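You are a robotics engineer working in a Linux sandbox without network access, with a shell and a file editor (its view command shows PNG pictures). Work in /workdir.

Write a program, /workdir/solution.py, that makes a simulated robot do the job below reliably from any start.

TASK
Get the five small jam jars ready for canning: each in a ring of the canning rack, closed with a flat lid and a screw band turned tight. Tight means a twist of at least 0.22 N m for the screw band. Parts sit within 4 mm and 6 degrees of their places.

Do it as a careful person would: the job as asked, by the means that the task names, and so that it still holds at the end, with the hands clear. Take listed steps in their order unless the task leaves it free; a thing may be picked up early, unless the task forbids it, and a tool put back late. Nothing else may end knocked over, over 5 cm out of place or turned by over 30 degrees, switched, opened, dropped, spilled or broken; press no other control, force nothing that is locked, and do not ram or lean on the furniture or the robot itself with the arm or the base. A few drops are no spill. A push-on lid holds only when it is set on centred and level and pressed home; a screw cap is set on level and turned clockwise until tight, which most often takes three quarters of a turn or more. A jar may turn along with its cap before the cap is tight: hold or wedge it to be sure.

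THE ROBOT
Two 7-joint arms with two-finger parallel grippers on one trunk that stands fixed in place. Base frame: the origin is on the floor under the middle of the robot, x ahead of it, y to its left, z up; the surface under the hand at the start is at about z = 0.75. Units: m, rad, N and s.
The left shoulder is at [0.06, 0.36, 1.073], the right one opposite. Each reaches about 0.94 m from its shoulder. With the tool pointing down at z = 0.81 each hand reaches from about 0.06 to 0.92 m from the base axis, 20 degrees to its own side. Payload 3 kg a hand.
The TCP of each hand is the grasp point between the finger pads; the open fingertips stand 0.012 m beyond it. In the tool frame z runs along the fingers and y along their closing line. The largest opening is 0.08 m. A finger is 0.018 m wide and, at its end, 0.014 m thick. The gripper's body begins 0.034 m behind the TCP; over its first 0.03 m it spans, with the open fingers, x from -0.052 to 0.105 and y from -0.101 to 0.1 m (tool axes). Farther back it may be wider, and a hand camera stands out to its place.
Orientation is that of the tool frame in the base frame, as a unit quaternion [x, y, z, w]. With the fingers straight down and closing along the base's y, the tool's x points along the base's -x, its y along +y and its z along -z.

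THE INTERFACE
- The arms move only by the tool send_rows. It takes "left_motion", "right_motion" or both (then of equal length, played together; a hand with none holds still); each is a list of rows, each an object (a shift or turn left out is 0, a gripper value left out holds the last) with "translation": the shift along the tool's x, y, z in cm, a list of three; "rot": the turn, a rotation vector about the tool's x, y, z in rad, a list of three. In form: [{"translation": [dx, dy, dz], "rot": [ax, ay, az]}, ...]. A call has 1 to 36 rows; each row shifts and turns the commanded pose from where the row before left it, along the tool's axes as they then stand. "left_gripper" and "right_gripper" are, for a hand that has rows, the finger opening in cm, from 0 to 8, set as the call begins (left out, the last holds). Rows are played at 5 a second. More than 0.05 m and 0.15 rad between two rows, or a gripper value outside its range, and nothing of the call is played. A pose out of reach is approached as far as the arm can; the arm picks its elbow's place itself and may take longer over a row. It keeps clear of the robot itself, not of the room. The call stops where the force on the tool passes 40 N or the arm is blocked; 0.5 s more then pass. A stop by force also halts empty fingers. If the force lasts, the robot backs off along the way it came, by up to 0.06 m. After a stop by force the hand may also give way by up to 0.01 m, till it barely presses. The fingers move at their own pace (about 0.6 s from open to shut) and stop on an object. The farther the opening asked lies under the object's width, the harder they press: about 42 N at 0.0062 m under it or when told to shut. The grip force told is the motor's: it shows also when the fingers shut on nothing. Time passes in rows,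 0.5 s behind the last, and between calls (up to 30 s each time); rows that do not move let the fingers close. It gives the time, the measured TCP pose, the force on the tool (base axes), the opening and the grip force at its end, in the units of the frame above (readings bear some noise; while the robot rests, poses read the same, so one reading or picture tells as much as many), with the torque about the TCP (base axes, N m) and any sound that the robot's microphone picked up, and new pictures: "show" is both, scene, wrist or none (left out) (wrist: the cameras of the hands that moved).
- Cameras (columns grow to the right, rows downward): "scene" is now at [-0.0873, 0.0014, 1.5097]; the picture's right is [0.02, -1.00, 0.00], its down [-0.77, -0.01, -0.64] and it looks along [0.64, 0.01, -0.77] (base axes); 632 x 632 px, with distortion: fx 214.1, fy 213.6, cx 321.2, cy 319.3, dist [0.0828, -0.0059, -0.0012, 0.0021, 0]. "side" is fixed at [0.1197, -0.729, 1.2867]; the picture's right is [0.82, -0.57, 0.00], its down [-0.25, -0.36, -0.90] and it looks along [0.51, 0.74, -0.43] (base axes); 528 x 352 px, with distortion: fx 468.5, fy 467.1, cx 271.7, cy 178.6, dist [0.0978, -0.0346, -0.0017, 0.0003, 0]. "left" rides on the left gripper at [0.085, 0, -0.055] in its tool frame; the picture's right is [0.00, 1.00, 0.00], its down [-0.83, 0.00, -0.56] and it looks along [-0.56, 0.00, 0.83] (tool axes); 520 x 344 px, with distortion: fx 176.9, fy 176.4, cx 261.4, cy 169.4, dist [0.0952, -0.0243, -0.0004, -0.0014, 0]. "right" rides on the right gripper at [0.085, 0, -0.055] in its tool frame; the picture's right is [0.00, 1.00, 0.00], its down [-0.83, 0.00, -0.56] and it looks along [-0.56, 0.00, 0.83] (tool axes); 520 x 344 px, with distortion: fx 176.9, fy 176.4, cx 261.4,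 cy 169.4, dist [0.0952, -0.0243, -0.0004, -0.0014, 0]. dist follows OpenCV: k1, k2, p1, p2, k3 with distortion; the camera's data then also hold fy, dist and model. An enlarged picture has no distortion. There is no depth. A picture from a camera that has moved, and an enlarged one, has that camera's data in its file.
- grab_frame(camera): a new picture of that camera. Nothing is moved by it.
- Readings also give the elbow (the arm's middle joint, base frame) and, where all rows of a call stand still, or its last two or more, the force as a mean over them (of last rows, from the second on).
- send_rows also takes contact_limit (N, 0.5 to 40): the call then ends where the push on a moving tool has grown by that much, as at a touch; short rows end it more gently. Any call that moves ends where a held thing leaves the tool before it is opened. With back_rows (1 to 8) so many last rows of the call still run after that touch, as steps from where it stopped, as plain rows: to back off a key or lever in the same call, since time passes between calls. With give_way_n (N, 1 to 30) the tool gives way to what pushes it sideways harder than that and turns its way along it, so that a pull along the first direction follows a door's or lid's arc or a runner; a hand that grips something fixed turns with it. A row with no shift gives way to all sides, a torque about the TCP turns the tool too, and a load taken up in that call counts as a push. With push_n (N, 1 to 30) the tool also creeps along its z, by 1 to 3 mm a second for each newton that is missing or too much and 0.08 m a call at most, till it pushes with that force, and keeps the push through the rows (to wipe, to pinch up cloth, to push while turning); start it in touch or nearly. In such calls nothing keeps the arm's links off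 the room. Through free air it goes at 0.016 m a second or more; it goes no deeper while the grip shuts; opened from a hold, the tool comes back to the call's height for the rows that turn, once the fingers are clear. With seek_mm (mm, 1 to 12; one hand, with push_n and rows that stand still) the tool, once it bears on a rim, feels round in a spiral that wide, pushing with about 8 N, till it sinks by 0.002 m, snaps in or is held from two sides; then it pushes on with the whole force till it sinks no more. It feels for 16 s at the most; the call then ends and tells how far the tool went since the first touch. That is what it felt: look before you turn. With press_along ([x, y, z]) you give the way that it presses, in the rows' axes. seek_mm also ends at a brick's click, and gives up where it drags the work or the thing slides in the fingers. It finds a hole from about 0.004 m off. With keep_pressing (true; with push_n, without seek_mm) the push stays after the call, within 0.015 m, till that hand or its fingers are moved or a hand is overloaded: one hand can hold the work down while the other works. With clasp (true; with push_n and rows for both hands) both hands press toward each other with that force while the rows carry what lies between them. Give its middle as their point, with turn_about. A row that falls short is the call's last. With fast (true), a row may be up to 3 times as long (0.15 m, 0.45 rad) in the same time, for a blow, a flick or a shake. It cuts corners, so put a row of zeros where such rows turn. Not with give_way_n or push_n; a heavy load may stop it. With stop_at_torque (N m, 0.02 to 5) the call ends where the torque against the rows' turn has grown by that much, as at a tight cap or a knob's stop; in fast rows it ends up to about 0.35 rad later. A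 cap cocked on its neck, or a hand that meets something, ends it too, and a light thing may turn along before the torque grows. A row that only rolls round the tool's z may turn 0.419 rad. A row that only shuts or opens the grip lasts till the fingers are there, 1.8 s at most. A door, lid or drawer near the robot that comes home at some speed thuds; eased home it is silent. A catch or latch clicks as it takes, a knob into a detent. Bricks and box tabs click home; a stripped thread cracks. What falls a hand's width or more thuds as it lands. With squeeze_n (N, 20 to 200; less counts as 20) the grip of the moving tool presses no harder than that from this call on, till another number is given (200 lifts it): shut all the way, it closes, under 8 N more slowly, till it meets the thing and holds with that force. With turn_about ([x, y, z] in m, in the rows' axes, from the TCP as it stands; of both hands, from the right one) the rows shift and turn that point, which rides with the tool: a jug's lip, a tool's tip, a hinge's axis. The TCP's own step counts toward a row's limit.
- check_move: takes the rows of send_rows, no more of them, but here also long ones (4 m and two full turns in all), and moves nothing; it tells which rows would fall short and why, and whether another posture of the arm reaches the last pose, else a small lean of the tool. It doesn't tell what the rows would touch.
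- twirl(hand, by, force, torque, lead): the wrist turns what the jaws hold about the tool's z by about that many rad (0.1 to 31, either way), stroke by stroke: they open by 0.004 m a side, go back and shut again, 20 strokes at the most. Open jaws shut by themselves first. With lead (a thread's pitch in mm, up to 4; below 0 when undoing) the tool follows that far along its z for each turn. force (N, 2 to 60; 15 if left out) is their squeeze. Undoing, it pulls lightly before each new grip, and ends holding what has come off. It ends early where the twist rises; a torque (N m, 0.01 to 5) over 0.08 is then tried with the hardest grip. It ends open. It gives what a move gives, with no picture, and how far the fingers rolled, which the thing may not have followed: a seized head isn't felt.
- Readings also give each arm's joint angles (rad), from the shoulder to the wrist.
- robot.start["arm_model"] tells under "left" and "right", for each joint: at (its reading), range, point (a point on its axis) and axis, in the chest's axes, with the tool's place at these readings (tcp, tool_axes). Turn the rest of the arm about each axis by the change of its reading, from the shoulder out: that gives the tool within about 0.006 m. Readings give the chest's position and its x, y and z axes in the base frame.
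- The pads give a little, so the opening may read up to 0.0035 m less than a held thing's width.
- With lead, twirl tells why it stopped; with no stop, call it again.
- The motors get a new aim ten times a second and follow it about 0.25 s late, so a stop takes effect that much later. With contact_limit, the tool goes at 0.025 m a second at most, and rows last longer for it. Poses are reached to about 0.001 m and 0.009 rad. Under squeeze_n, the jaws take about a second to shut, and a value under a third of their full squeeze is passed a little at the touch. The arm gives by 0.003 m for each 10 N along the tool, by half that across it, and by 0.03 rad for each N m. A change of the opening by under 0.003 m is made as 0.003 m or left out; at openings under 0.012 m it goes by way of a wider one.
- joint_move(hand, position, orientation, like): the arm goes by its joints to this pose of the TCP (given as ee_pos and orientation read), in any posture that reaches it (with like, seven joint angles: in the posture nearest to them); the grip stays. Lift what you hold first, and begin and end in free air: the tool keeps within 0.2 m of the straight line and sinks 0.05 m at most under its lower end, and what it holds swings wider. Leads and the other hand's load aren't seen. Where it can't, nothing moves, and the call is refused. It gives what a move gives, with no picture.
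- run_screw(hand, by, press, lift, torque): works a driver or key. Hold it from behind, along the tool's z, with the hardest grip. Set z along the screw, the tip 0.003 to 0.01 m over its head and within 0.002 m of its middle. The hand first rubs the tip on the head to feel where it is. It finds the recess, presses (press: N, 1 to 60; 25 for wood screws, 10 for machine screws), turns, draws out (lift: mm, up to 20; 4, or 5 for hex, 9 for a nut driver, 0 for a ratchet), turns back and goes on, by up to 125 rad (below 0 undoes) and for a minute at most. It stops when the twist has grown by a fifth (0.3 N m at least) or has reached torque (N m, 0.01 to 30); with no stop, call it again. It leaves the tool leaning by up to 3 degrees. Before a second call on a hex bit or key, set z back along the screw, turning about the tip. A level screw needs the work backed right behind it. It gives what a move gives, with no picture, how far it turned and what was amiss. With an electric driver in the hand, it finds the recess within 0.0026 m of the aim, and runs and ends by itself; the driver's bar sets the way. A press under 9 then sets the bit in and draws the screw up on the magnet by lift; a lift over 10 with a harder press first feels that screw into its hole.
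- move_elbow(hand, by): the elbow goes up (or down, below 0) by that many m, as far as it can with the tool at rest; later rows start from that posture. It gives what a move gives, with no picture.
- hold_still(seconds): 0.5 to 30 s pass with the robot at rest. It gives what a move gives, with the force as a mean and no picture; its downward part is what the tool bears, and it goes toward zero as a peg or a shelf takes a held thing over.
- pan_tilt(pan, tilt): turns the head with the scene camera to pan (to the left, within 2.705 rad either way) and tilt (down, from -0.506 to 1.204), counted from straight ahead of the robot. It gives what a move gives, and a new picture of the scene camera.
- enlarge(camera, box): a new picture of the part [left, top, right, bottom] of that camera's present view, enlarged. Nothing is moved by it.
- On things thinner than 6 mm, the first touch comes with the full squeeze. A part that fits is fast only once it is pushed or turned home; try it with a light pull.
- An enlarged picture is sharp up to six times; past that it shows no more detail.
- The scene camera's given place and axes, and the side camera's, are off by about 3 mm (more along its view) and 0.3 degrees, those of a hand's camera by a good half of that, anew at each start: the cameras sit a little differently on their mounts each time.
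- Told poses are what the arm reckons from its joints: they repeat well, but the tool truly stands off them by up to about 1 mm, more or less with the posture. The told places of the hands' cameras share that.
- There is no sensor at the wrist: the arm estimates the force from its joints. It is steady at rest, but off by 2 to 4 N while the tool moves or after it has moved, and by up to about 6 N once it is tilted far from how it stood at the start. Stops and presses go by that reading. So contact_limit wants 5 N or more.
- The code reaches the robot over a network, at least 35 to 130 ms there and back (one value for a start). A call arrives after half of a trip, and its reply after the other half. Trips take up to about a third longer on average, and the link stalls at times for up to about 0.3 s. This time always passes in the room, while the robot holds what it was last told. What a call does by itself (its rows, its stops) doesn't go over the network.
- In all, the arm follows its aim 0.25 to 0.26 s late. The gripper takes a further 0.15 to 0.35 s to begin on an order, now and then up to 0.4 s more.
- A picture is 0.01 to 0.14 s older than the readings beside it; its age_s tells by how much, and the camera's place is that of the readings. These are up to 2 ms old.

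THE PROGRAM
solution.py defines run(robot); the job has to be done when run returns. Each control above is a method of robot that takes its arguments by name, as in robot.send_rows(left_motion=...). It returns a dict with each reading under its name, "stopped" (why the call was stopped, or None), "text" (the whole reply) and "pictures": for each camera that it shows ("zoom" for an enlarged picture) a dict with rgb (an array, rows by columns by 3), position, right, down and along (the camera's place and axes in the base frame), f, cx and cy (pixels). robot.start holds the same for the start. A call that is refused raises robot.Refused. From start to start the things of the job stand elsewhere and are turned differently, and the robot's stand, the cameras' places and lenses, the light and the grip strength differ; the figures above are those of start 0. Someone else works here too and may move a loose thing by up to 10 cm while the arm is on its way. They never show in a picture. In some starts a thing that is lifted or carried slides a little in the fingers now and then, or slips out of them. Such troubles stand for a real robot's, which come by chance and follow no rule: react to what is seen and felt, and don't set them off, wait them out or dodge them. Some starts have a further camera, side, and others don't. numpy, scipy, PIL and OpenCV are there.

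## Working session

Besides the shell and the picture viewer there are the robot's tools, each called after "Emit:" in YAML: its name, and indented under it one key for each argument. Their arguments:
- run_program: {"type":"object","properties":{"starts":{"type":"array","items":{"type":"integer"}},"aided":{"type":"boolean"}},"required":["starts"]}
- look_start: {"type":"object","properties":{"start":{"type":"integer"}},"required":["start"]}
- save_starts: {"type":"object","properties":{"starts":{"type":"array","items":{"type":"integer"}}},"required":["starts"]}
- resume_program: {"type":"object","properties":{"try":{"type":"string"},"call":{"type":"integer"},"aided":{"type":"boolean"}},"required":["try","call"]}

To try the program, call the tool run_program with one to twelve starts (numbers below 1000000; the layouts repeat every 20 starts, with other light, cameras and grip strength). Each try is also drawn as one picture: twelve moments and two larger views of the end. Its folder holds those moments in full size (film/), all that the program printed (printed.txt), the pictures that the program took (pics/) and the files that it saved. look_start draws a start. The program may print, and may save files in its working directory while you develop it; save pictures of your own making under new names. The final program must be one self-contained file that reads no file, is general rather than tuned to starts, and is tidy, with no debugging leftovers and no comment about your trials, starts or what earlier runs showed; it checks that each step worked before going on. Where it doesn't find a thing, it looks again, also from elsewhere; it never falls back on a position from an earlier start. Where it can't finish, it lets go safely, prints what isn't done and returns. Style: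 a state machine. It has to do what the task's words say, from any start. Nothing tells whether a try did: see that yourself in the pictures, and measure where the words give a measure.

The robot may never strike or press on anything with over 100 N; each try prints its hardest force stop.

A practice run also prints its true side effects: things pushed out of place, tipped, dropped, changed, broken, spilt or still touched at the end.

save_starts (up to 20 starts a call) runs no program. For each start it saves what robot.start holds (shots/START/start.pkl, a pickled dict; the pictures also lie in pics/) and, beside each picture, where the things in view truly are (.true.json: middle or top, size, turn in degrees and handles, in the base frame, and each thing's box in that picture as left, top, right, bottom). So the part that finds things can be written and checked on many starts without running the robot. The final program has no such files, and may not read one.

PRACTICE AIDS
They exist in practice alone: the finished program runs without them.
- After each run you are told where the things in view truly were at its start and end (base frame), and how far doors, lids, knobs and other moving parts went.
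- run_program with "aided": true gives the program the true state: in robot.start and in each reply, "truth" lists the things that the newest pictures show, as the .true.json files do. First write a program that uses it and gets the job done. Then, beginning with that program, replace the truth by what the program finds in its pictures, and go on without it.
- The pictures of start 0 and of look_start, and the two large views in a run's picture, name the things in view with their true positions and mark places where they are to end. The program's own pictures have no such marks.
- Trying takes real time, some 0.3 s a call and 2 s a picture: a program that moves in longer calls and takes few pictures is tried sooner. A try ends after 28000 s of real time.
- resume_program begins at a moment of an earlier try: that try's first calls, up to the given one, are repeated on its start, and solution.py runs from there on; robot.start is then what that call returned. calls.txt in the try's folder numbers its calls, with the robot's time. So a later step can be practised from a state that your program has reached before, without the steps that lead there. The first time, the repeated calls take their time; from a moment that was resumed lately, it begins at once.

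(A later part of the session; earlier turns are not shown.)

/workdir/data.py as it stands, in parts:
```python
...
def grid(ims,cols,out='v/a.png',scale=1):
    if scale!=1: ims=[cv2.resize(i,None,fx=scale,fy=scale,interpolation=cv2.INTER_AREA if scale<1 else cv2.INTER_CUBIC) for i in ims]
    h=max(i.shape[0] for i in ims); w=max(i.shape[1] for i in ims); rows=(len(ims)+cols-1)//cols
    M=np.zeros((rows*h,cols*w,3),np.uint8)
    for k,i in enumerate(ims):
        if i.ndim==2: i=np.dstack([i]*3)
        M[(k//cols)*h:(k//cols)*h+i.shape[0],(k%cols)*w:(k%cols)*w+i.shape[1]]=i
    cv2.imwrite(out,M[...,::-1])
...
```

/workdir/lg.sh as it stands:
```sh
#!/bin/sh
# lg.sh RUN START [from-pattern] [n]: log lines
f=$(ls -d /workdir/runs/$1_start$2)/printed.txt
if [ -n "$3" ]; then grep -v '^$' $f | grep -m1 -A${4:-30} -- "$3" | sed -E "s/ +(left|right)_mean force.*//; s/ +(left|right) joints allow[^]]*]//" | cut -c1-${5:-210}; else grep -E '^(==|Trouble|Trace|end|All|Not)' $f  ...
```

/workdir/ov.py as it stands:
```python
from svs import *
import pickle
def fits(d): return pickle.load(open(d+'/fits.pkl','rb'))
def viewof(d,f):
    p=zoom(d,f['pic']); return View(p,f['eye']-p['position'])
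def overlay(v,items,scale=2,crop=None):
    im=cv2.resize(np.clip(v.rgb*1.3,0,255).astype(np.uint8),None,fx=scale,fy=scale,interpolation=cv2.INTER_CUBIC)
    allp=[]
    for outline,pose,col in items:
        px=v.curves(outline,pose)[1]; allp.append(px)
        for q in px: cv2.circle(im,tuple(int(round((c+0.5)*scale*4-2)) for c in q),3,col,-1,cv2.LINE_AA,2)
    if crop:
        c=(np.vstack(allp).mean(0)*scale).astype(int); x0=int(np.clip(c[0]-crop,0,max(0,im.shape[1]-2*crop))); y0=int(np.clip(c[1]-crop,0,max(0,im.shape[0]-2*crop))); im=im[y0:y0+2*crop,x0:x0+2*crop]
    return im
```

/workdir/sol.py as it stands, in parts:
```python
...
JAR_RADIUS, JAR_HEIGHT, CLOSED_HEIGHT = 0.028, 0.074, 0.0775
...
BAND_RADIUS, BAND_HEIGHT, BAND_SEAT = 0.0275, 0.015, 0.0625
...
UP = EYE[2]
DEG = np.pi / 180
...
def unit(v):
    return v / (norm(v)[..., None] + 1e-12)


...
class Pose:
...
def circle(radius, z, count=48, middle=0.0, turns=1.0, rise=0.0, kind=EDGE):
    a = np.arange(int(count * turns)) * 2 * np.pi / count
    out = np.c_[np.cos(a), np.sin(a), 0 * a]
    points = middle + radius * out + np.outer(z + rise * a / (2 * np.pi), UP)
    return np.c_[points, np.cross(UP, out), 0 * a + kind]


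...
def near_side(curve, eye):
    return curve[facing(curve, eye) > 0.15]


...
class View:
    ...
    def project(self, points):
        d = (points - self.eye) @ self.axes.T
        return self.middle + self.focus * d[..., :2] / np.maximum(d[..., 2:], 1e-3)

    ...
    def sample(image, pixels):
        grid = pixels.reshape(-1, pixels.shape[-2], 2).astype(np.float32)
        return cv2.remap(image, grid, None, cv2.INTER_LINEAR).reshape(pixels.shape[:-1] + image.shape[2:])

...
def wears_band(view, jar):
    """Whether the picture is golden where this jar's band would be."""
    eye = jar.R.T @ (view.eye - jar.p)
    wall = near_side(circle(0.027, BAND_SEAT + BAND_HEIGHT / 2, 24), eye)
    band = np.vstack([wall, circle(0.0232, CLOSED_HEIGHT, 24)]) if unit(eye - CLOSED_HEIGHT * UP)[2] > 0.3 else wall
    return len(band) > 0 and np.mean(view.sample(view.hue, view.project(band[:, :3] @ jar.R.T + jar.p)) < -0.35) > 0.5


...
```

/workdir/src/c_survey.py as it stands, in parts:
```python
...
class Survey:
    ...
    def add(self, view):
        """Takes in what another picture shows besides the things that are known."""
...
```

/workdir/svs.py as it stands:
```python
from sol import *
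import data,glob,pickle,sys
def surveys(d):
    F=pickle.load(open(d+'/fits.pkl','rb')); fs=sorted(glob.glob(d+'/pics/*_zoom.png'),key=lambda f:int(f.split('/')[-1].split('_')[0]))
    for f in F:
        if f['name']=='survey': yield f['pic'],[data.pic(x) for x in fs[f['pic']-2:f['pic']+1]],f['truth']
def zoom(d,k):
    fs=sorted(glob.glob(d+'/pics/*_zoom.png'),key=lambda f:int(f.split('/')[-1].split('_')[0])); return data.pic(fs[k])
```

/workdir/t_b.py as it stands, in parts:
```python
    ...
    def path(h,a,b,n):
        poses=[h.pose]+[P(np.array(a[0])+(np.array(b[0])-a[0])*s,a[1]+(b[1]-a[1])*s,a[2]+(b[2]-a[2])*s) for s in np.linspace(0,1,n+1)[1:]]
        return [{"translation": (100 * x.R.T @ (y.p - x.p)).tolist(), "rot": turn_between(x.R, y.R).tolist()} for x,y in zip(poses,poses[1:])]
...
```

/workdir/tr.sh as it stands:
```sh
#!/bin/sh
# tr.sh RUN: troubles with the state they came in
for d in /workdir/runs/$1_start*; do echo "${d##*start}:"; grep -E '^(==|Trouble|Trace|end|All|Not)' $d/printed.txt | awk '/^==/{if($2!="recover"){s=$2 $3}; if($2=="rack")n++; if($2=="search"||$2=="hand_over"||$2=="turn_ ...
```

```bash
cd /workdir; ./tr.sh 017
```

```text
81:
  0 put_lid#34 the right hand did not get through: dropped on purpose
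  0 fetch_jar#46 the left hand did not get through: dropped on purpose
  0 take_lid#84 the lid is not where it was
  0 put_band#122 the right hand did not get through: dropped on purpose
  0 take_band#161 the band is not where it was
  0 take_band#179 the band is not where it was
  0 put_band#203 the band does not go over the lid
  0 screw#243 the band does not run down
  0 fetch_jar#304 the jar is not where it stood
  0 fetch_jar#318 the jar is not where it stood
  0 fetch_jar#332 the jar is not where it stood
  0 fetch_jar#346 the jar is not where it stood
  0 fetch_jar#360 the jar is not where it stood
  0 fetch_jar#374 the jar is not where it stood
  0 screw#392 the band does not run down
  0 fetch_jar#452 the jar is not where it stood
  Not done: 5 of the jars are not closed a
  end 460 852.0 1419
82:
  0 put_lid#33 the right hand did not get through: dropped on purpose
  0 fetch_jar#46 the right hand did not get through: dropped on purpose
  0 take_lid#83 the lid is not where it was
  0 put_band#130 the right hand did not get through: dropped on purpose
  1 tighten#299 the closed jar has slipped out
  2 put_lid#424 the right hand did not get through: dropped on purpose
  2 fetch_jar#437 the jar is not where it stood
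  2 put_band#474 the right hand did not get through: dropped on purpose
  2 fetch_jar#486 the jar is not where it stood
  2 fetch_jar#500 the jar is not where it stood
  2 fetch_jar#514 the jar is not where it stood
  2 fetch_jar#528 the jar is not where it stood
  2 fetch_jar#542 the jar is not where it stood
  2 fetch_jar#556 the jar is not where it stood
  2 fetch_jar#570 the jar is not where it stood
  2 fetch_jar#584 the jar is not where it stood
  Not done: 3 of the jars are not closed a
  end 592 1083.9 1667
88:
  0 put_lid#34 the right hand did not get through: dropped on purpose
  0 put_band#71 the right hand did not get through: dropped on purpose
  1 rack#147 the closed jar is not where it was
  1 tighten#183 the closed jar has slipped out
  1 fetch_jar#207 the open jar is not where it was
  1 fetch_jar#220 the open jar is not where it was
  1 fetch_jar#233 the left hand did not get through: dropped on purpose
  2 rack#343 the closed jar is not where it was
  3 rack#414 the closed jar is not where it was
  4 rack#468 the closed jar is not where it was
  4 put_lid#507 the right hand did not get through: dropped on purpose
  4 hand_over#545
  4 put_band#555 the right hand did not get through: dropped on purpose
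  4 fetch_jar#568 the jar is not where it stood
  4 fetch_jar#593 the jar is not where it stood
  4 fetch_jar#620 the jar is not where it stood
  4 fetch_jar#647 the jar is not where it stood
  Not done: 5 of the jars are not closed a
  end 666 1367.6 2016
91:
  0 put_lid#32 the right hand did not get through: dropped on purpose
  0 fetch_jar#45 the right hand did not get through: dropped on purpose
  0 take_lid#82 the lid is not where it was
  0 put_band#129 the right hand did not get through: dropped on purpose
  0 hand_over#156
  1 tighten#313 the closed jar has slipped out
  2 put_lid#423 the right hand did not get through: dropped on purpose
  2 fetch_jar#436 the jar is not where it stood
  2 fetch_jar#450 the jar is not where it stood
  2 fetch_jar#464 the jar is not where it stood
  2 fetch_jar#478 the jar is not where it stood
  2 fetch_jar#492 the jar is not where it stood
  2 fetch_jar#506 the jar is not where it stood
  2 fetch_jar#520 the jar is not where it stood
  2 fetch_jar#534 the jar is not where it stood
  2 fetch_jar#548 the jar is not where it stood
  2 fetch_jar#562 the jar is not where it stood
  Not done: 3 of the jars are not closed a
  end 570 984.4 1455
```

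```bash
cd /workdir && ./lg.sh 017 88 '== tighten' 120 200
```

```text
== tighten #124 t218
    #125 t218 r n1 gripper=6.6 p[413.4,-47.4,862.] F[1.9, -1.0, -1.3] w65.5 q-0.6,-0.1 
    #126 t220 r n4  p[413.4,-47.7,862.8] F[0.6, -0.8, -1.9] w65.5 q-0.4,-1.6 
    #127 t221 r n1 gripper=6.6 p[413.4,-47.1,861.7] F[0.9, -0.4, -1.7] w65.5 q-0.4,-1.6 
  fit pic28 band_top q0.53 p[414.8,-47.3,813.7] tilt0.5 err [-0.2,-0.3,1.2] tt0
    #129 t226 l n20 gripper=8.0 p[427.2,91.8,880.4] F[-6.4, -2.5, -0.8] w79.6 q-0.7,-2.9 
    #130 t227 r n1 gripper=6.8 p[414.9,-48.1,849.8] F[-2.0, 0.1, -0.6] w68.5 q-0.4,-1.6 
    #131 t228 r n6 contact_limit=7.0 p[415.2,-47.,825.6] F[0.2, -0.7, 0.5] w68.5 q-0.3,-1.6 
    #132 t230 r n1 gripper=0.0 p[414.9,-46.9,825.8] F[-0.3, -0.4, -0.2] w54.0 q-0.3,-1.6 
    #133 t232 r n5  p[414.8,-46.8,916.6] F[1.3, 0.0, -4.5] w54.0 q-0.4,-1.5 
    #134 t233 l n4  p[419.7,-2.8,871.3] F[-5.7, -3.0, 0.3] w79.6 q-0.5,-2.8 
    #135 t236 l n10 contact_limit=10.0 p[415.2,-47.3,868.3] F[-5.9, -3.4, 0.1] w79.6 q-0.5,-2.8 
    #136 still Tl0.48 Tr-0.17 Fr[1.7, 0.4, -4.2] w54.0 g21.4
    #137 t238 l n1 gripper=0.0 p[415.1,-47.2,868.3] F[-6.3, -3.5, 0.1] w54.9 q-0.5,-2.8 
    #138 t239 r n1  p[415.1,-46.5,916.7] F[1.3, 1.2, -4.9] w54.2 q-0.4,-1.4 
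    #139 still Tl0.09 Tr0.27 Fr[0.4, 0.8, -4.5] w54.1 g21.1
    #140 t241 l n1 gripper=8.0 p[415.1,-47.2,868.5] F[-5.6, -3.6, 0.2] w79.9 q-0.5,-2.8 
    #141 still Tl0.59 Tr-0.11 Fr[1.5, 0.5, -3.6] w54.1 g20.4
    #142 t243 l n1 gripper=8.0 p[415.1,-47.1,868.4] F[-5.7, -3.6, 0.4] w79.9 q-0.5,-2.8 
    #143 t245 l n5  p[427.6,91.4,880.8] F[-6.2, -4.2, -0.3] w79.9 q-0.7,-2.9 
    #144 t246 r n6  p[414.,-47.9,846.] F[0.2, -1.7, -2.2] w54.1 q-0.4,-1.6 
    #145 t249 r n10 contact_limit=6.0 p[414.,-47.5,826.5] F[-0.3, -2.3, -2.8] w54.1 q-0.3,-1.6 stopped in row 9 (right hand): TOUCH, as far along as the tool got stopped in row 9 (right hand)=the forc
    #146 t250 r n1 gripper=6.8 p[414.1,-47.4,826.6] F[-0.2, -2.4, -0.4] w68.1 q-0.3,-1.6 
    #147 t251 r n3  p[413.6,-48.2,876.] F[0.1, 0.0, -1.2] w68.1 q-0.4,-1.5 
== rack #147 t251
  plan closed jar left tilt32 roll-126 cost2.06 stretch0.695
    #148 t253 r n4  p[413.5,-48.1,940.5] F[-0.1, 2.0, -1.6] w68.1 q-0.4,-1.4 
    #149 t256 joint_move right p[319.8,-580.,1000.2] q-0.1 
    #150 t261 l n21 gripper=8.0 p[415.,-48.,874.3] F[-0.5, -1.1, -0.2] w79.9 q-0.7,-2.6 
  fit pic29 closed_top q0.51 p[415.,-49.1,751.1] tilt0.0 err [1.,-1.1,1.1] tt0
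    #152 t267 l n27 gripper=8.0 p[414.8,-47.5,874.7] F[-0.4, -0.9, 0.0] w79.9 q-1.2,0.2 
  fit pic30 closed_top q0.57 p[413.1,-46.,751.1] tilt0.0 err [-0.9,2.,1.1] tt0
  calib left [1.1,1.5,-1.1]
    #154 t269 l n4  p[415.1,-46.9,939.5] F[-0.8, -0.7, 0.0] w79.9 q-1.4,0.2 
    #155 t272 joint_move left p[817.3,80.8,1011.3] q-0.2 
    #156 t273 l n1 gripper=8.0 p[817.2,80.7,1011.7] F[-0.2, -0.3, 0.1] w79.9 q-0.2,-0.1 
  fit pic31 rack_plate q0.46 p[812.8,87.9,762.4] tilt0.0 err [1.8,-0.1,0.4] tt0
  plan closed jar left tilt32 roll-127 cost2.06 stretch0.695
  plan closed jar left tilt32 roll-126 cost1.15 stretch0.375
    #158 t280 l n30 gripper=6.8 p[385.2,-23.8,885.8] F[-1.7, -0.9, 0.7] w67.9 q-1.2,-1.8 
  fit pic32 closed_top q0.23 p[422.2,-21.8,755.4] tilt21.3 err [0.5,2.,0.6] tt0
  fit pic32 closed_top q0.50 p[404.6,-53.2,751.7] tilt9.2 err [-0.,1.,0.8] tt0
  fit pic32 closed_side q0.14 p[381.8,-41.7,776.9] tilt88.7 err [2.7,-5.9,-9.3] tt0
  fit pic32 jar_mouth q0.46 p[405.,-50.6,773.7] tilt9.4 err [-3.4,-0.6,23.2] tt0
  fit pic32 jar_mouth q0.26 p[415.6,-26.1,757.2] tilt18.4 err [-1.1,10.5,5.3] tt0
  fit pic32 jar_side q0.16 p[450.9,-40.9,778.1] tilt91.1 err [-0.,8.1,-9.6] tt0
  fit pic32 closed_top q0.41 p[410.6,-50.5,783.4] tilt4.4 err [1.1,0.6,33.2] tt0
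  fit pic32 closed_top q0.41 p[416.9,-41.9,783.4] tilt4.3 err [1.4,1.,33.2] tt0
  fit pic32 closed_side q0.12 p[399.8,-49.1,812.2] tilt86.0 err [22.1,5.4,27.8] tt0
  fit pic32 jar_mouth q0.36 p[422.2,-33.1,781.6] tilt14.9 err [4.2,6.3,30.4] tt0
  fit pic32 jar_mouth q0.40 p[406.6,-37.1,781.5] tilt12.5 err [-2.7,4.4,30.6] tt0
  fit pic32 jar_side q0.12 p[406.4,-94.,815.1] tilt91.5 err [-1.7,-9.5,27.2] tt0
Trouble: the closed jar is not where it was
== recover #159 t280
    #160 t298 l n1 gripper=8.0 p[385.2,-24.,885.7] F[-1.7, -1.1, 0.6] w79.9 q-1.2,-1.8 
    #161 t299 l n3  p[365.2,-7.2,928.4] F[-1.6, -0.8, -1.1] w79.9 q-1.6,-1.8 
== survey #161 t299
    #162 t300 l n2  p[364.7,-7.1,940.2] F[-1.2, -1.3, -0.6] w79.9 q-1.9,-1.8 
    #163 t306 joint_move left p[319.7,580.2,999.4] q-0.1 
  survey pic35 rack[811.6,84.2] q0.42 racked0 C:(41,-5 q52) O:(72,50 q71) (67,41 q46) (82,28 q44) (89,38 q58) B:(89,-22 q50) (83,-13 q55) (69,-40 q63) (80,-33 q68) l:(65,-8 q71) (64,-15 q76) (64,-30 q
== inspect #166 t306
    #167 t315 joint_move left p[817.5,80.7,1006.8] q-0.2 
    #168 t316 l n1 gripper=8.0 p[816.6,81.4,1006.8] F[0.2, -0.6, 0.0] w79.9 q-0.2,-0.1 
  fit pic36 closed_top q0.14 p[880.8,96.7,764.4] tilt10.4 err [53.9,221.,64.3] tt0
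  fit pic36 closed_top q0.27 p[832.2,146.2,764.6] tilt13.7 err [-23.3,276.1,63.6] tt0
  fit pic36 closed_top q0.19 p[741.7,140.5,773.9] tilt11.1 err [-91.8,256.1,73.6] tt0
  fit pic36 closed_top q0.21 p[755.1,67.4,769.] tilt7.1 err [-92.1,192.8,69.4] tt0
  fit pic36 closed_top q0.13 p[842.2,16.3,762.8] tilt6.4 err [10.9,145.7,63.4] tt0
== fetch_jar #169 t316
    #170 t320 joint_move left p[319.3,579.5,1000.2] q-0.1 
    #171 t323 joint_move right p[411.2,-51.1,940.] q0.1 
    #172 t324 r n3 gripper=8.0 p[410.5,-52.8,874.5] F[-0.2, 1.6, 0.1] w80.0 q0.1,0.0 
  fit pic37 closed_top q0.54 p[413.3,-48.,751.3] tilt0.0 err [-0.7,-0.,1.3] tt0
== screw #173 t324
    #174 t326 r n1 gripper=6.6 p[413.9,-47.8,862.2] F[-0.4, 0.0, -0.5] w66.0 q0.0,0.0 
    #175 t328 r n8  p[413.8,-47.8,862.] F[-0.3, 0.5, -1.3] w66.0 q0.4,-3.0 
    #176 t328 r n1 gripper=6.6 p[413.7,-47.7,862.] F[-0.1, 0.8, -0.5] w66.0 q0.4,-3.0 
  fit pic38 band_top q0.53 p[414.4,-46.4,814.7] tilt0.6 err [0.3,1.5,2.2] tt0
    #178 t330 r n1 gripper=6.6 p[413.7,-47.,852.8] F[-0.4, -0.9, -0.2] w66.0 q0.3,-3.0 
    #179 t331 r n6 contact_limit=7.0 p[414.9,-45.9,829.2] F[-2.4, -0.6, 0.4] w66.0 q0.3,-3.0 
    #180 t333 r n1 gripper=0.0 p[415.2,-46.2,829.4] F[-1.5, -0.2, -0.1] w53.6 q0.3,-3.0 
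    #181 t339 r n28 push_n=10.0 p[413.2,-46.6,824.9] F[-0.7, -1.8, 8.5] w53.5 q-0.3,0.5 
    #182 t340 r n1  p[413.1,-46.7,824.9] F[-0.2, -1.0, 1.3] w53.5 q-0.3,0.5 
    #183 t341 r n1 gripper=6.6 p[413.1,-46.8,824.8] F[-0.8, -1.0, -0.5] w65.5 q-0.3,0.5 
== tighten #183 t341
    #184 t342 r n1 gripper=6.6 p[414.3,-46.4,862.1] F[0.2, 0.4, 0.2] w65.5 q-0.3,0.6 
    #185 t344 r n6  p[414.4,-45.4,862.6] F[0.7, 0.3, 0.7] w65.5 q-0.0,-1.4 
    #186 t344 r n1 gripper=6.6 p[414.3,-47.4,862.5] F[0.6, 0.1, -0.4] w65.5 q-0.0,-1.5 
  fit pic39 band_top q0.50 p[415.6,-46.9,813.9] tilt0.7 err [0.5,-0.9,1.4] tt0
    #188 t349 l n20 gripper=8.0 p[426.9,91.2,882.8] F[-5.2, -3.0, 0.6] w79.9 q-0.7,-2.8 
    #189 t351 r n1 gripper=6.8 p[415.8,-46.3,849.2] F[-0.7, -1.0, -1.0] w68.5 q-0.0,-1.5 
    #190 t352 r n6 contact_limit=7.0 p[415.5,-47.,826.4] F[-1.4, -0.4, -0.6] w68.5 q-0.1,-1.5 
    #191 t354 r n1 gripper=0.0 p[415.6,-47.1,826.6] F[-1.7, -0.3, -0.4] w54.0 q-0.1,-1.5 
    #192 t356 r n5  p[415.1,-48.2,917.5] F[-3.7, 0.3, -2.0] w54.0 q-0.1,-1.5 
  DROP closed jar [415.1,-48.2,917.5]
    #193 t357 r n1 gripper=8.0 p[415.,-48.1,917.7] F[-4.6, 0.5, 0.3] w80.0 q-0.1,-1.5  heard: thud heard=thud
    #194 t358 r n2 gripper=0.0 p[415.,-48.2,917.5] F[-4.5, 0.5, 0.3] w0.0 q-0.1,-1.5 
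Trouble: the closed jar has slipped out
== recover #194 t358
    #195 t359 l n1 gripper=8.0 p[427.2,91.3,882.7] F[-5.7, -2.9, -0.3] w79.9 q-0.7,-2.8 
    #196 t360 l n3  p[431.9,141.3,887.] F[-6.4, -3.6, -0.3] w79.9 q-0.8,-2.9 
    #197 t362 r n1 gripper=1.8 p[415.1,-48.,917.5] F[-4.5, 0.5, 0.1] w18.0 q-0.1,-1.5 
    #198 t363 r n3  p[415.3,-48.,967.5] F[-1.4, 1.3, 0.0] w18.0 q-0.1,-1.4 
== survey #198 t363
    #199 t367 l n20  p[320.2,580.2,999.7] F[0.1, -0.4, -0.1] w79.9 q-0.1,-0.6 
    #200 t368 joint_move left p[320.1,580.,999.5] q-0.1 
    #201 t371 joint_move right p[319.7,-580.,999.6] q-0.1 
  survey pic42 rack[811.2,84.3] q0.40 racked0 O:(72,50 q70) (67,41 q45) (82,28 q44) (89,38 q58) (35,-12 q0) B:(89,-22 q50) (83,-13 q55) (69,-40 q63) (80,-33 q67) l:(65,-8 q70) (64,-15 q76) (64,-30 q74
== inspect #204 t371
    #205 t381 joint_move left p[816.7,81.9,1007.4] q-0.2 
    #206 t382 l n1 gripper=8.0 p[816.7,81.,1007.5] F[-1.4, -1.0, 0.3] w79.9 q-0.2,-0.1 
  fit pic43 closed_top q0.15 p[865.,90.7,768.5] tilt4.6 err [20.4,219.6,69.3] tt0
  fit pic43 closed_top q0.31 p[828.1,145.,765.3] tilt11.4 err [-24.4,275.8,64.9] tt0
  fit pic43 closed_top q0.20 p[740.7,138.7,775.2] tilt10.5 err [-91.8,255.7,75.] tt0
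  fit pic43 closed_top q0.20 p[731.2,47.5,789.2] tilt17.5 err [-95.7,192.7,87.] tt0
  fit pic43 closed_top q0.13 p[827.9,7.5,791.7] tilt13.1 err [-4.8,150.1,90.9] tt0
== fetch_jar #207 t382
  plan open jar right tilt0 roll-45 cost0.15 stretch0.298
    #208 t387 joint_move left p[320.5,579.7,1000.1] q-0.1 
    #209 t389 joint_move right p[349.,-115.2,939.7] q0.3 
    #210 t391 r n3 gripper=7.4 p[348.5,-116.4,892.3] F[0.5, 0.6, -0.8] w74.1 q0.3,-0.1 
```

```bash
cd /workdir && cat > /tmp/a.py <<'E'
import sys; sys.path.insert(0,'/workdir')
from ov import *
d='runs/017_start88'
F=fits(d); ims=[]
seen=set()
for f in F:
    if f['name']=='closed_top' and f['res'][2]>0.45 and Pose(*f['res']).tilt>5*DEG and f['pic'] not in seen:
        seen.add(f['pic']); v=viewof(d,f); P=Pose(*f['res'])
        eye = P.R.T @ (v.eye - P.p)
        wall = near_side(circle(0.027, BAND_SEAT + BAND_HEIGHT / 2, 24), eye); top=circle(0.0232, CLOSED_HEIGHT, 24)
        print(f['pic'],wears_band(v,P), unit(eye - CLOSED_HEIGHT * UP)[2]); 
        for b in (wall,top): print(v.sample(v.hue, v.project(b[:, :3] @ P.R.T + P.p)).round(1))
        ims.append(overlay(v,[(closed_top,P,(0,255,0))],2,300))
data.grid(ims,3)
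E
python3 /tmp/a.py
```

```text
32 False 0.9885925572109333Traceback (most recent call last):
  File "/tmp/a.py", line 12, in <module>
    for b in (wall,top): print(v.sample(v.hue, v.project(b[:, :3] @ P.R.T + P.p)).round(1))
                               ~~~~~~~~^^^^^^^^^^^^^^^^^^^^^^^^^^^^^^^^^^^^^^^^^^
  File "/workdir/sol.py", line 268, in sample
    grid = pixels.reshape(-1, pixels.shape[-2], 2).astype(np.float32)
           ~~~~~~~~~~~~~~^^^^^^^^^^^^^^^^^^^^^^^^^
ValueError: cannot reshape array of size 0 into shape (0,2)
```

View /workdir/v/a.png

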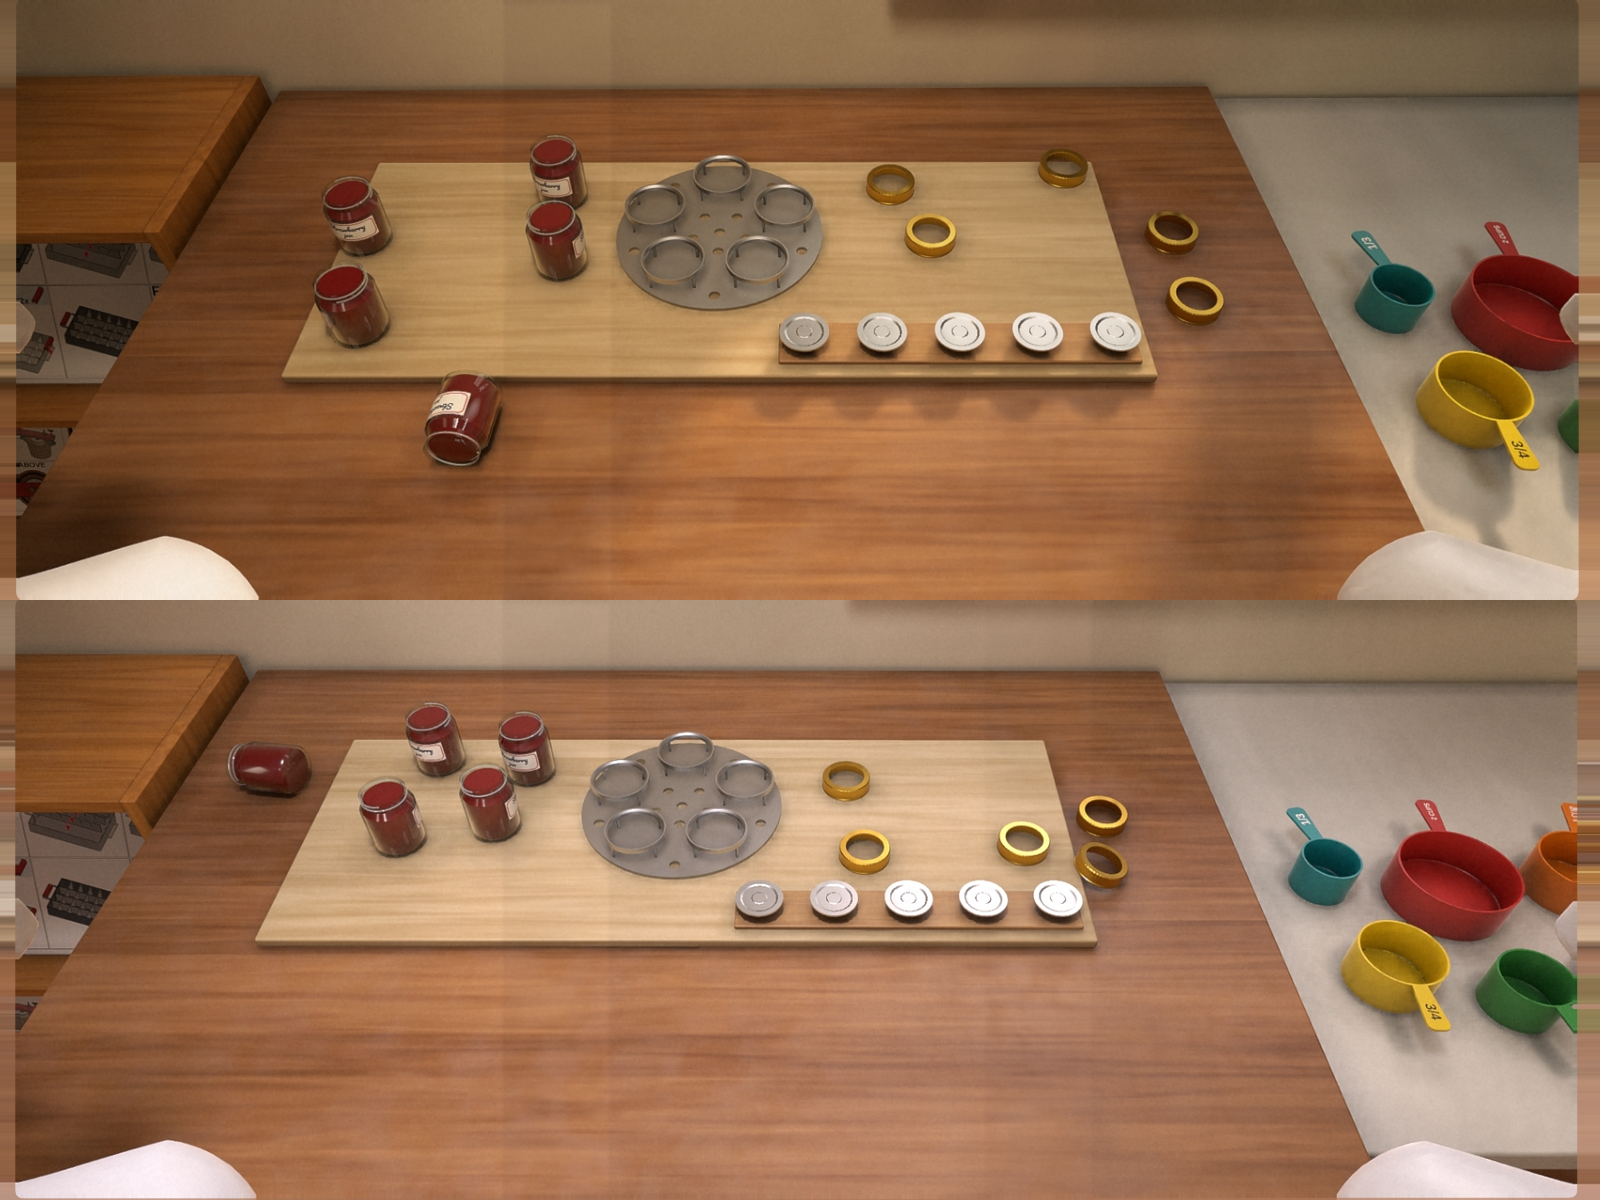

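```bash
cd /workdir && sed -i 's/for b in (wall,top): print/for b in (top,): print/' /tmp/a.py && python3 /tmp/a.py
```

```text
32 False 0.9885925572109333
[-0.4 -0.2 -0.1 -0.1 -0.  -0.  -0.  -0.  -0.  -0.1 -0.4 -0.3 -0.2 -0.1
 -0.1 -0.2 -0.4 -0.5 -0.6 -0.7 -0.7 -0.7 -0.7 -0.6]
71 False 0.986064025295437
[-0.6 -0.5 -0.4 -0.2 -0.1 -0.1 -0.1 -0.1 -0.1 -0.3 -0.3 -0.1 -0.  -0.
 -0.  -0.  -0.1 -0.1 -0.1 -0.2 -0.4 -0.5 -0.7 -0.7]
80 False 0.9913006585252675
[-0.7 -0.5 -0.4 -0.2 -0.1 -0.1 -0.1 -0.1 -0.2 -0.4 -0.3 -0.1 -0.  -0.
 -0.  -0.1 -0.1 -0.1 -0.1 -0.2 -0.4 -0.6 -0.7 -0.7]
```

View /workdir/v/a.png

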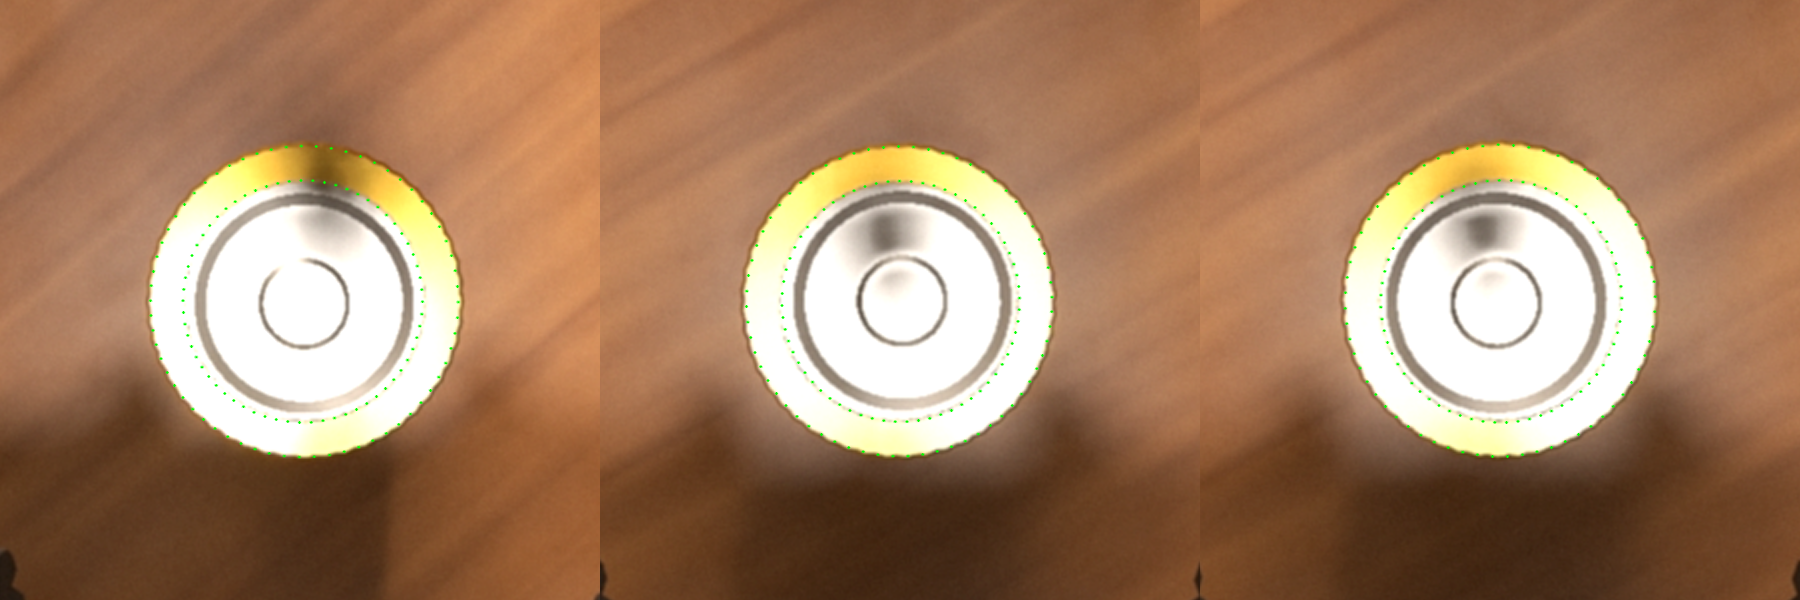

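```bash
cd /workdir && ./lg.sh 017 82 '== put_lid #424' 100 200 | grep -v "closed_top q0.[0-3]" | cut -c1-190 | head -90
```

```text
== put_lid #424 t790
    #425 t793 r n12  p[409.8,-49.,884.6] F[1.2, -1.9, -1.9] w46.4 q0.1,-0.8 
  DROP lid [409.8,-49.,884.6]
    #426 t794 r n1 gripper=8.0 p[409.8,-49.1,884.6] F[1.3, -2.0, -2.0] w80.0 q0.1,-0.8 
    #427 t796 r n2 gripper=0.0 p[409.8,-49.1,884.6] F[1.3, -2.0, -2.0] w0.0 q0.1,-0.8 
Trouble: the right hand did not get through: dropped on purpose
== recover #427 t796
    #428 t798 r n1 gripper=1.8 p[409.8,-49.1,884.6] F[1.3, -1.9, -2.0] w17.9 q0.1,-0.8 
    #429 t799 r n3  p[409.9,-49.,934.8] F[1.3, -0.6, -1.1] w17.9 q0.2,-0.8 
== survey #429 t799
    #430 t800 r n2  p[410.5,-49.1,939.9] F[0.3, 0.0, -0.5] w17.9 q0.2,-0.8 
    #431 t802 joint_move right p[320.,-580.2,1000.8] q-0.1 
  survey pic80 rack[708.4,81.6] q0.40 racked2 O:(74,56 q0) (62,55 q0) (40,-5 q0) B:(78,-15 q52) (78,-29 q56) (75,-39 q69) l:(55,-31 q74) (55,-24 q73)
== inspect #434 t802
    #435 t810 joint_move left p[715.1,79.4,1013.1] q-0.2 
    #436 t812 l n1 gripper=8.0 p[714.8,79.8,1013.5] F[-0.1, -1.2, -0.5] w80.0 q-0.2,-0.1 
  fit pic81 closed_top q0.51 p[776.2,81.,769.7] tilt0.9 err [-3.2,-1.,3.7] tt0
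  fit pic81 closed_top q0.48 p[724.1,148.7,769.7] tilt1.8 err [-1.8,-1.8,3.7] tt0
== fetch_jar #437 t812
  plan open jar right tilt0 roll-47 cost0.19 stretch0.382
    #438 t815 joint_move left p[319.4,579.6,999.8] q-0.1 
    #439 t818 joint_move right p[402.9,-47.6,939.7] q0.1 
    #440 t820 r n3 gripper=7.4 p[403.,-48.8,892.3] F[2.7, -2.5, 1.2] w74.1 q0.1,0.0 
  fit pic82 jar_mouth q0.38 p[407.8,-53.8,751.3] tilt3.1 err [-1.4,-3.,1.3] tt0
  fit pic82 jar_mouth q0.30 p[424.8,-40.2,760.4] tilt17.0 err [5.8,2.9,8.7] tt0
  fit pic82 jar_side q0.23 p[384.7,-61.9,777.9] tilt89.7 err [6.7,5.6,-8.8] tt0
  fit pic82 closed_side q0.22 p[440.8,-20.6,779.6] tilt87.9 err [6.4,0.6,-6.] tt0
  fit pic82 jar_mouth q0.13 p[392.,-58.6,783.8] tilt2.0 err [-17.3,-8.6,33.7] tt0
  fit pic82 jar_mouth q0.21 p[376.3,-42.,795.5] tilt18.4 err [-26.4,-2.2,43.6] tt0
  fit pic82 jar_side q0.24 p[421.3,-102.3,818.3] tilt91.6 err [11.7,-16.3,30.3] tt0
  fit pic82 closed_side q0.15 p[421.4,-112.5,817.5] tilt91.4 err [12.9,-26.5,29.6] tt0
  plan open jar right tilt0 roll-47 cost0.19 stretch0.385
    #442 t837 r n3 gripper=7.4 p[409.9,-49.1,846.3] F[0.8, -1.4, 2.3] w74.1 q0.0,0.0 
    #443 t840 r n11 contact_limit=7.0 p[409.1,-50.1,799.9] F[1.8, -1.4, 0.9] w74.1 q0.0,0.0 
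    #444 t842 r n1 gripper=0.0 p[409.,-50.,799.9] F[1.6, -1.3, 0.9] w55.4 q0.0,0.0 
    #445 t843 r n3  p[408.9,-50.6,824.1] F[1.1, -0.6, -2.7] w55.4 q0.0,0.0 
    #446 t844 r n3  p[410.3,-50.,820.2] F[0.5, -1.7, -1.9] w55.4 q0.0,0.0 
    #447 t847 r n10 contact_limit=6.0 p[409.8,-50.4,802.1] F[2.3, -0.5, -1.6] w55.4 q0.0,0.0 stopped in row 9 (right hand): TOUCH, as far along as the tool got stopped in row 9 (right hand)=
    #448 t848 r n1 gripper=7.4 p[409.9,-50.3,802.1] F[2.6, -0.5, 0.6] w74.5 q0.0,0.0 
    #449 t849 r n3  p[409.3,-50.2,851.8] F[0.8, 0.0, -1.1] w74.5 q0.0,0.0 
    #450 t850 r n1 gripper=8.0 p[410.4,-50.2,874.1] F[1.2, -1.3, -1.7] w80.0 q0.0,0.0 
  fit pic83 jar_mouth q0.33 p[410.9,-49.6,748.5] tilt0.0 err [-0.1,0.4,-1.5] tt0
Trouble: the jar is not where it stood
== recover #451 t850
    #452 t852 r n1 gripper=8.0 p[410.4,-50.2,874.1] F[1.2, -1.4, -1.7] w80.0 q0.0,0.0 
    #453 t853 r n3  p[410.5,-50.2,923.8] F[0.7, 0.7, -1.6] w80.0 q0.0,0.0 
== survey #453 t853
    #454 t854 r n2  p[410.3,-50.5,939.6] F[1.0, 0.4, -0.7] w80.0 q0.0,0.0 
    #455 t857 joint_move right p[319.4,-580.4,999.7] q-0.1 
  survey pic86 rack[708.6,81.5] q0.41 racked2 L:(41,-5 q37) O:(74,56 q0) (62,55 q0) B:(78,-15 q52) (78,-29 q57) (75,-39 q69) l:(55,-31 q74) (55,-24 q73)
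== inspect #458 t857
    #459 t865 joint_move left p[715.3,79.1,1012.9] q-0.2 
    #460 t866 l n1 gripper=8.0 p[715.2,79.8,1013.] F[1.1, -0.1, 0.7] w80.0 q-0.2,-0.1 
  fit pic87 closed_top q0.52 p[775.4,81.2,770.6] tilt1.2 err [-3.6,-0.8,4.6] tt0
  fit pic87 closed_top q0.48 p[724.2,148.3,770.1] tilt1.7 err [-1.8,-1.9,4.1] tt0
== fetch_jar #461 t866
    #462 t869 joint_move left p[319.7,579.5,1000.] q-0.1 
    #463 t872 joint_move right p[413.2,-46.7,940.1] q0.1 
    #464 t873 r n3 gripper=8.0 p[414.6,-48.3,873.8] F[0.9, -3.0, 0.3] w80.0 q0.0,-0.0 
  fit pic88 lidded_top q0.68 p[410.8,-50.9,750.1] tilt0.0 err [-0.2,-0.9,0.1] tt0
== check_lid #465 t873
    #466 t875 r n1 gripper=6.2 p[410.4,-49.8,873.7] F[2.6, -2.2, -0.3] w62.0 q0.0,0.0 
  fit pic89 lid_top q0.55 p[410.4,-50.4,822.3] tilt0.2 err [0.4,-0.4,0.3] tt0
  fit pic89 jar_neck q0.87 p[410.2,-50.3,750.1] tilt0.0 err [-0.8,-0.3,0.1] tt0
== take_band #467 t875
  plan band right tilt0 roll-41 cost0.38 stretch0.665
    #468 t878 r n12 gripper=6.6 p[778.9,-151.8,848.2] F[2.1, 0.1, -0.3] w65.9 q-0.1,-0.1 
  fit pic90 band_top q0.60 p[775.,-151.9,763.4] tilt0.5 err [-0.9,-0.9,1.9] tt0
  plan band right tilt0 roll-41 cost0.33 stretch0.663
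    #470 t880 r n3 gripper=6.6 p[775.6,-151.1,798.2] F[0.1, -2.8, -1.0] w65.9 q-0.1,-0.1 
    #471 t882 r n6 contact_limit=7.0 p[775.2,-152.3,778.1] F[0.9, -0.7, -1.0] w65.9 q-0.1,-0.1 
    #472 t883 r n1  p[774.6,-152.,776.3] F[1.9, -0.7, -1.9] w65.9 q-0.1,-0.1 
    #473 t884 r n1 gripper=0.0 p[774.7,-151.9,776.6] F[1.7, -0.8, -1.8] w53.4 q-0.1,-0.1 
    #474 t886 r n3  p[774.,-152.,801.9] F[1.0, 0.2, -2.7] w53.4 q-0.1,-0.1 
== put_band #474 t886
    #475 t893 r n33  p[410.8,-49.9,887.9] F[0.0, -0.1, -0.6] w53.4 q0.6,-3.1 
  DROP band [410.8,-49.9,887.9]
    #476 t894 r n1 gripper=8.0 p[410.7,-49.9,888.2] F[0.0, -0.1, -0.3] w80.0 q0.6,-3.1 
    #477 t896 r n2 gripper=0.0 p[410.7,-49.9,888.2] F[-0.1, -0.2, -0.2] w0.0 q0.6,-3.1 
Trouble: the right hand did not get through: dropped on purpose
== recover #477 t896
    #478 t897 r n1 gripper=1.8 p[410.7,-49.9,888.2] F[0.0, -0.1, -0.2] w17.9 q0.6,-3.1 
    #479 t898 r n3  p[411.1,-50.2,939.1] F[0.9, -1.0, -1.9] w17.9 q0.6,-3.2 
== survey #479 t898
    #480 t902 joint_move right p[319.7,-580.4,999.9] q-0.1 
  survey pic93 rack[708.4,81.5] q0.41 racked2 C:(42,-5 q49) O:(74,56 q0) (62,55 q0) B:(78,-29 q56) (75,-39 q69) l:(55,-31 q74) (55,-24 q73)
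== inspect #483 t902
    #484 t910 joint_move left p[715.4,79.2,1013.7] q-0.2 
    #485 t910 l n1 gripper=8.0 p[714.1,79.4,1012.5] F[0.0, -0.8, 0.9] w80.0 q-0.2,-0.1 
  fit pic94 closed_top q0.53 p[774.9,80.7,771.] tilt1.1 err [-4.,-1.,5.] tt0
```

```bash
cd /workdir && ./lg.sh 017 91 '== put_lid #423' 32 200 | grep -v "closed_top q0.[0-3]" | cut -c1-190;  echo; ./lg.sh 017 88 '== put_band #555' 36 200 | grep -v "closed_top q0.[0-3]" | cut -c1-190
```

```text
== put_lid #423 t747
    #424 t750 r n13  p[409.6,-46.3,885.1] F[0.5, -0.8, 0.1] w46.7 q0.2,-0.8 
  DROP lid [409.6,-46.3,885.1]
    #425 t751 r n1 gripper=8.0 p[409.7,-46.4,885.1] F[0.6, -0.8, 0.1] w79.7 q0.2,-0.8 
    #426 t753 r n2 gripper=0.0 p[409.7,-46.4,885.1] F[0.5, -0.8, 0.1] w0.0 q0.2,-0.8 
Trouble: the right hand did not get through: dropped on purpose
== recover #426 t753
    #427 t754 r n1 gripper=1.8 p[409.7,-46.4,885.1] F[0.5, -0.9, 0.1] w18.1 q0.2,-0.8 
    #428 t755 r n3  p[409.7,-46.1,934.5] F[-0.3, -1.2, -0.4] w18.1 q0.2,-0.8 
== survey #428 t755
    #429 t756 r n2  p[409.8,-46.4,940.5] F[0.0, -0.3, 0.2] w18.1 q0.2,-0.8 
    #430 t759 joint_move right p[319.6,-580.2,999.9] q-0.1 
  survey pic81 rack[755.6,133.7] q0.37 racked2 L:(40,-5 q47) O:(83,42 q64) (80,61 q0) B:(74,-34 q65) (67,-32 q59) (79,-5 q44) l:(59,-26 q82) (59,-18 q80)
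== inspect #433 t759
    #434 t766 joint_move left p[760.9,131.3,1008.] q0.2 
    #435 t767 l n1 gripper=8.0 p[760.9,131.5,1008.] F[0.3, -1.2, -0.5] w79.9 q0.2,0.1 
  fit pic82 closed_top q0.53 p[827.7,131.1,770.4] tilt0.6 err [-1.5,-0.8,4.4] tt0
  fit pic82 closed_top q0.52 p[778.2,65.8,771.3] tilt2.6 err [-0.7,1.7,5.2] tt0
== fetch_jar #436 t767
    #437 t770 joint_move left p[319.9,580.2,1000.] q-0.1 
    #438 t774 joint_move right p[404.7,-48.9,939.7] q0.1 
    #439 t775 r n3 gripper=8.0 p[404.8,-49.1,874.4] F[0.5, 0.6, 1.2] w79.9 q0.1,0.0 
  fit pic83 lidded_top q0.25 p[410.8,-46.2,746.4] tilt0.0 err [1.8,0.8,-3.6] tt0
Trouble: the jar is not where it stood
== recover #440 t775
    #441 t776 r n1 gripper=8.0 p[404.8,-49.1,874.7] F[0.7, 0.5, 1.0] w79.9 q0.1,0.0 
    #442 t777 r n3  p[404.6,-49.2,924.3] F[0.8, -1.2, -0.9] w79.9 q0.1,-0.0 
== survey #442 t777
    #443 t778 r n2  p[404.4,-48.7,939.6] F[0.2, -0.4, -0.3] w79.9 q0.1,-0.0 
    #444 t781 joint_move right p[320.,-580.1,999.9] q-0.1 

== put_band #555 t1104
    #556 t1112 r n36  p[411.9,-49.5,888.5] F[-1.5, -0.1, -0.9] w53.6 q0.3,-3.1 
    #557 t1112 r n1  p[411.4,-49.1,888.9] F[-0.8, -0.1, -0.4] w53.6 q0.3,-3.1 
  DROP band [411.4,-49.1,888.9]
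    #558 t1113 r n1 gripper=8.0 p[411.4,-49.2,888.9] F[-0.8, -0.1, -0.3] w79.6 q0.3,-3.1 
    #559 t1115 r n2 gripper=0.0 p[411.4,-49.2,888.9] F[-0.8, -0.1, -0.3] w0.0 q0.3,-3.1 
Trouble: the right hand did not get through: dropped on purpose
== recover #559 t1115
    #560 t1116 r n1 gripper=1.8 p[411.4,-49.2,888.9] F[-0.8, -0.1, -0.3] w18.0 q0.3,-3.1 
    #561 t1117 r n3  p[411.7,-48.9,938.1] F[-0.8, -0.8, -1.0] w18.0 q0.3,-3.1 
== survey #561 t1117
    #562 t1121 joint_move right p[319.3,-580.,999.6] q-0.1 
  survey pic109 rack[811.4,84.2] q0.42 racked0 C:(41,-5 q53) (40,4 q35) O:(72,50 q71) (89,38 q58) (35,-12 q0) B:(89,-22 q48) (80,-33 q68) l:(64,-23 q75) (64,-30 q74)
== inspect #565 t1121
    #566 t1130 joint_move left p[816.6,81.8,1006.8] q-0.2 
    #567 t1131 l n1 gripper=8.0 p[817.7,80.,1006.9] F[-0.7, -0.5, 0.2] w80.0 q-0.2,-0.1 
== fetch_jar #568 t1131
  plan closed jar left tilt0 roll-35 cost1.30 stretch0.460
    #569 t1136 l n18 gripper=7.4 p[413.1,-54.2,898.5] F[0.4, -1.6, -0.8] w74.0 q0.3,-1.3 
  fit pic111 closed_top q0.40 p[412.4,-47.9,758.] tilt0.8 err [0.5,0.6,1.] tt0
  fit pic111 closed_side q0.21 p[422.,-36.8,775.4] tilt89.9 err [-12.9,-16.1,-11.5] tt0
  fit pic111 jar_mouth q0.31 p[407.3,-60.5,748.3] tilt4.5 err [-6.4,-10.8,-1.8] tt0
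  fit pic111 jar_mouth q0.23 p[394.4,-76.9,759.6] tilt21.9 err [-7.6,-17.4,7.] tt0
  fit pic111 jar_side q0.23 p[367.8,-47.,779.3] tilt92.1 err [-11.,-16.2,-9.] tt0
  fit pic111 closed_side q0.20 p[362.3,-110.8,812.9] tilt91.0 err [-24.4,-33.9,25.3] tt0
  fit pic111 jar_mouth q0.28 p[417.1,-44.,784.] tilt2.6 err [6.7,6.7,34.] tt0
  fit pic111 jar_mouth q0.30 p[400.8,-52.2,788.6] tilt21.1 err [0.8,4.4,36.1] tt0
  fit pic111 jar_side q0.18 p[447.3,-29.9,820.5] tilt93.6 err [4.7,-0.1,31.1] tt0
  plan closed jar left tilt0 roll-36 cost0.86 stretch0.456
```

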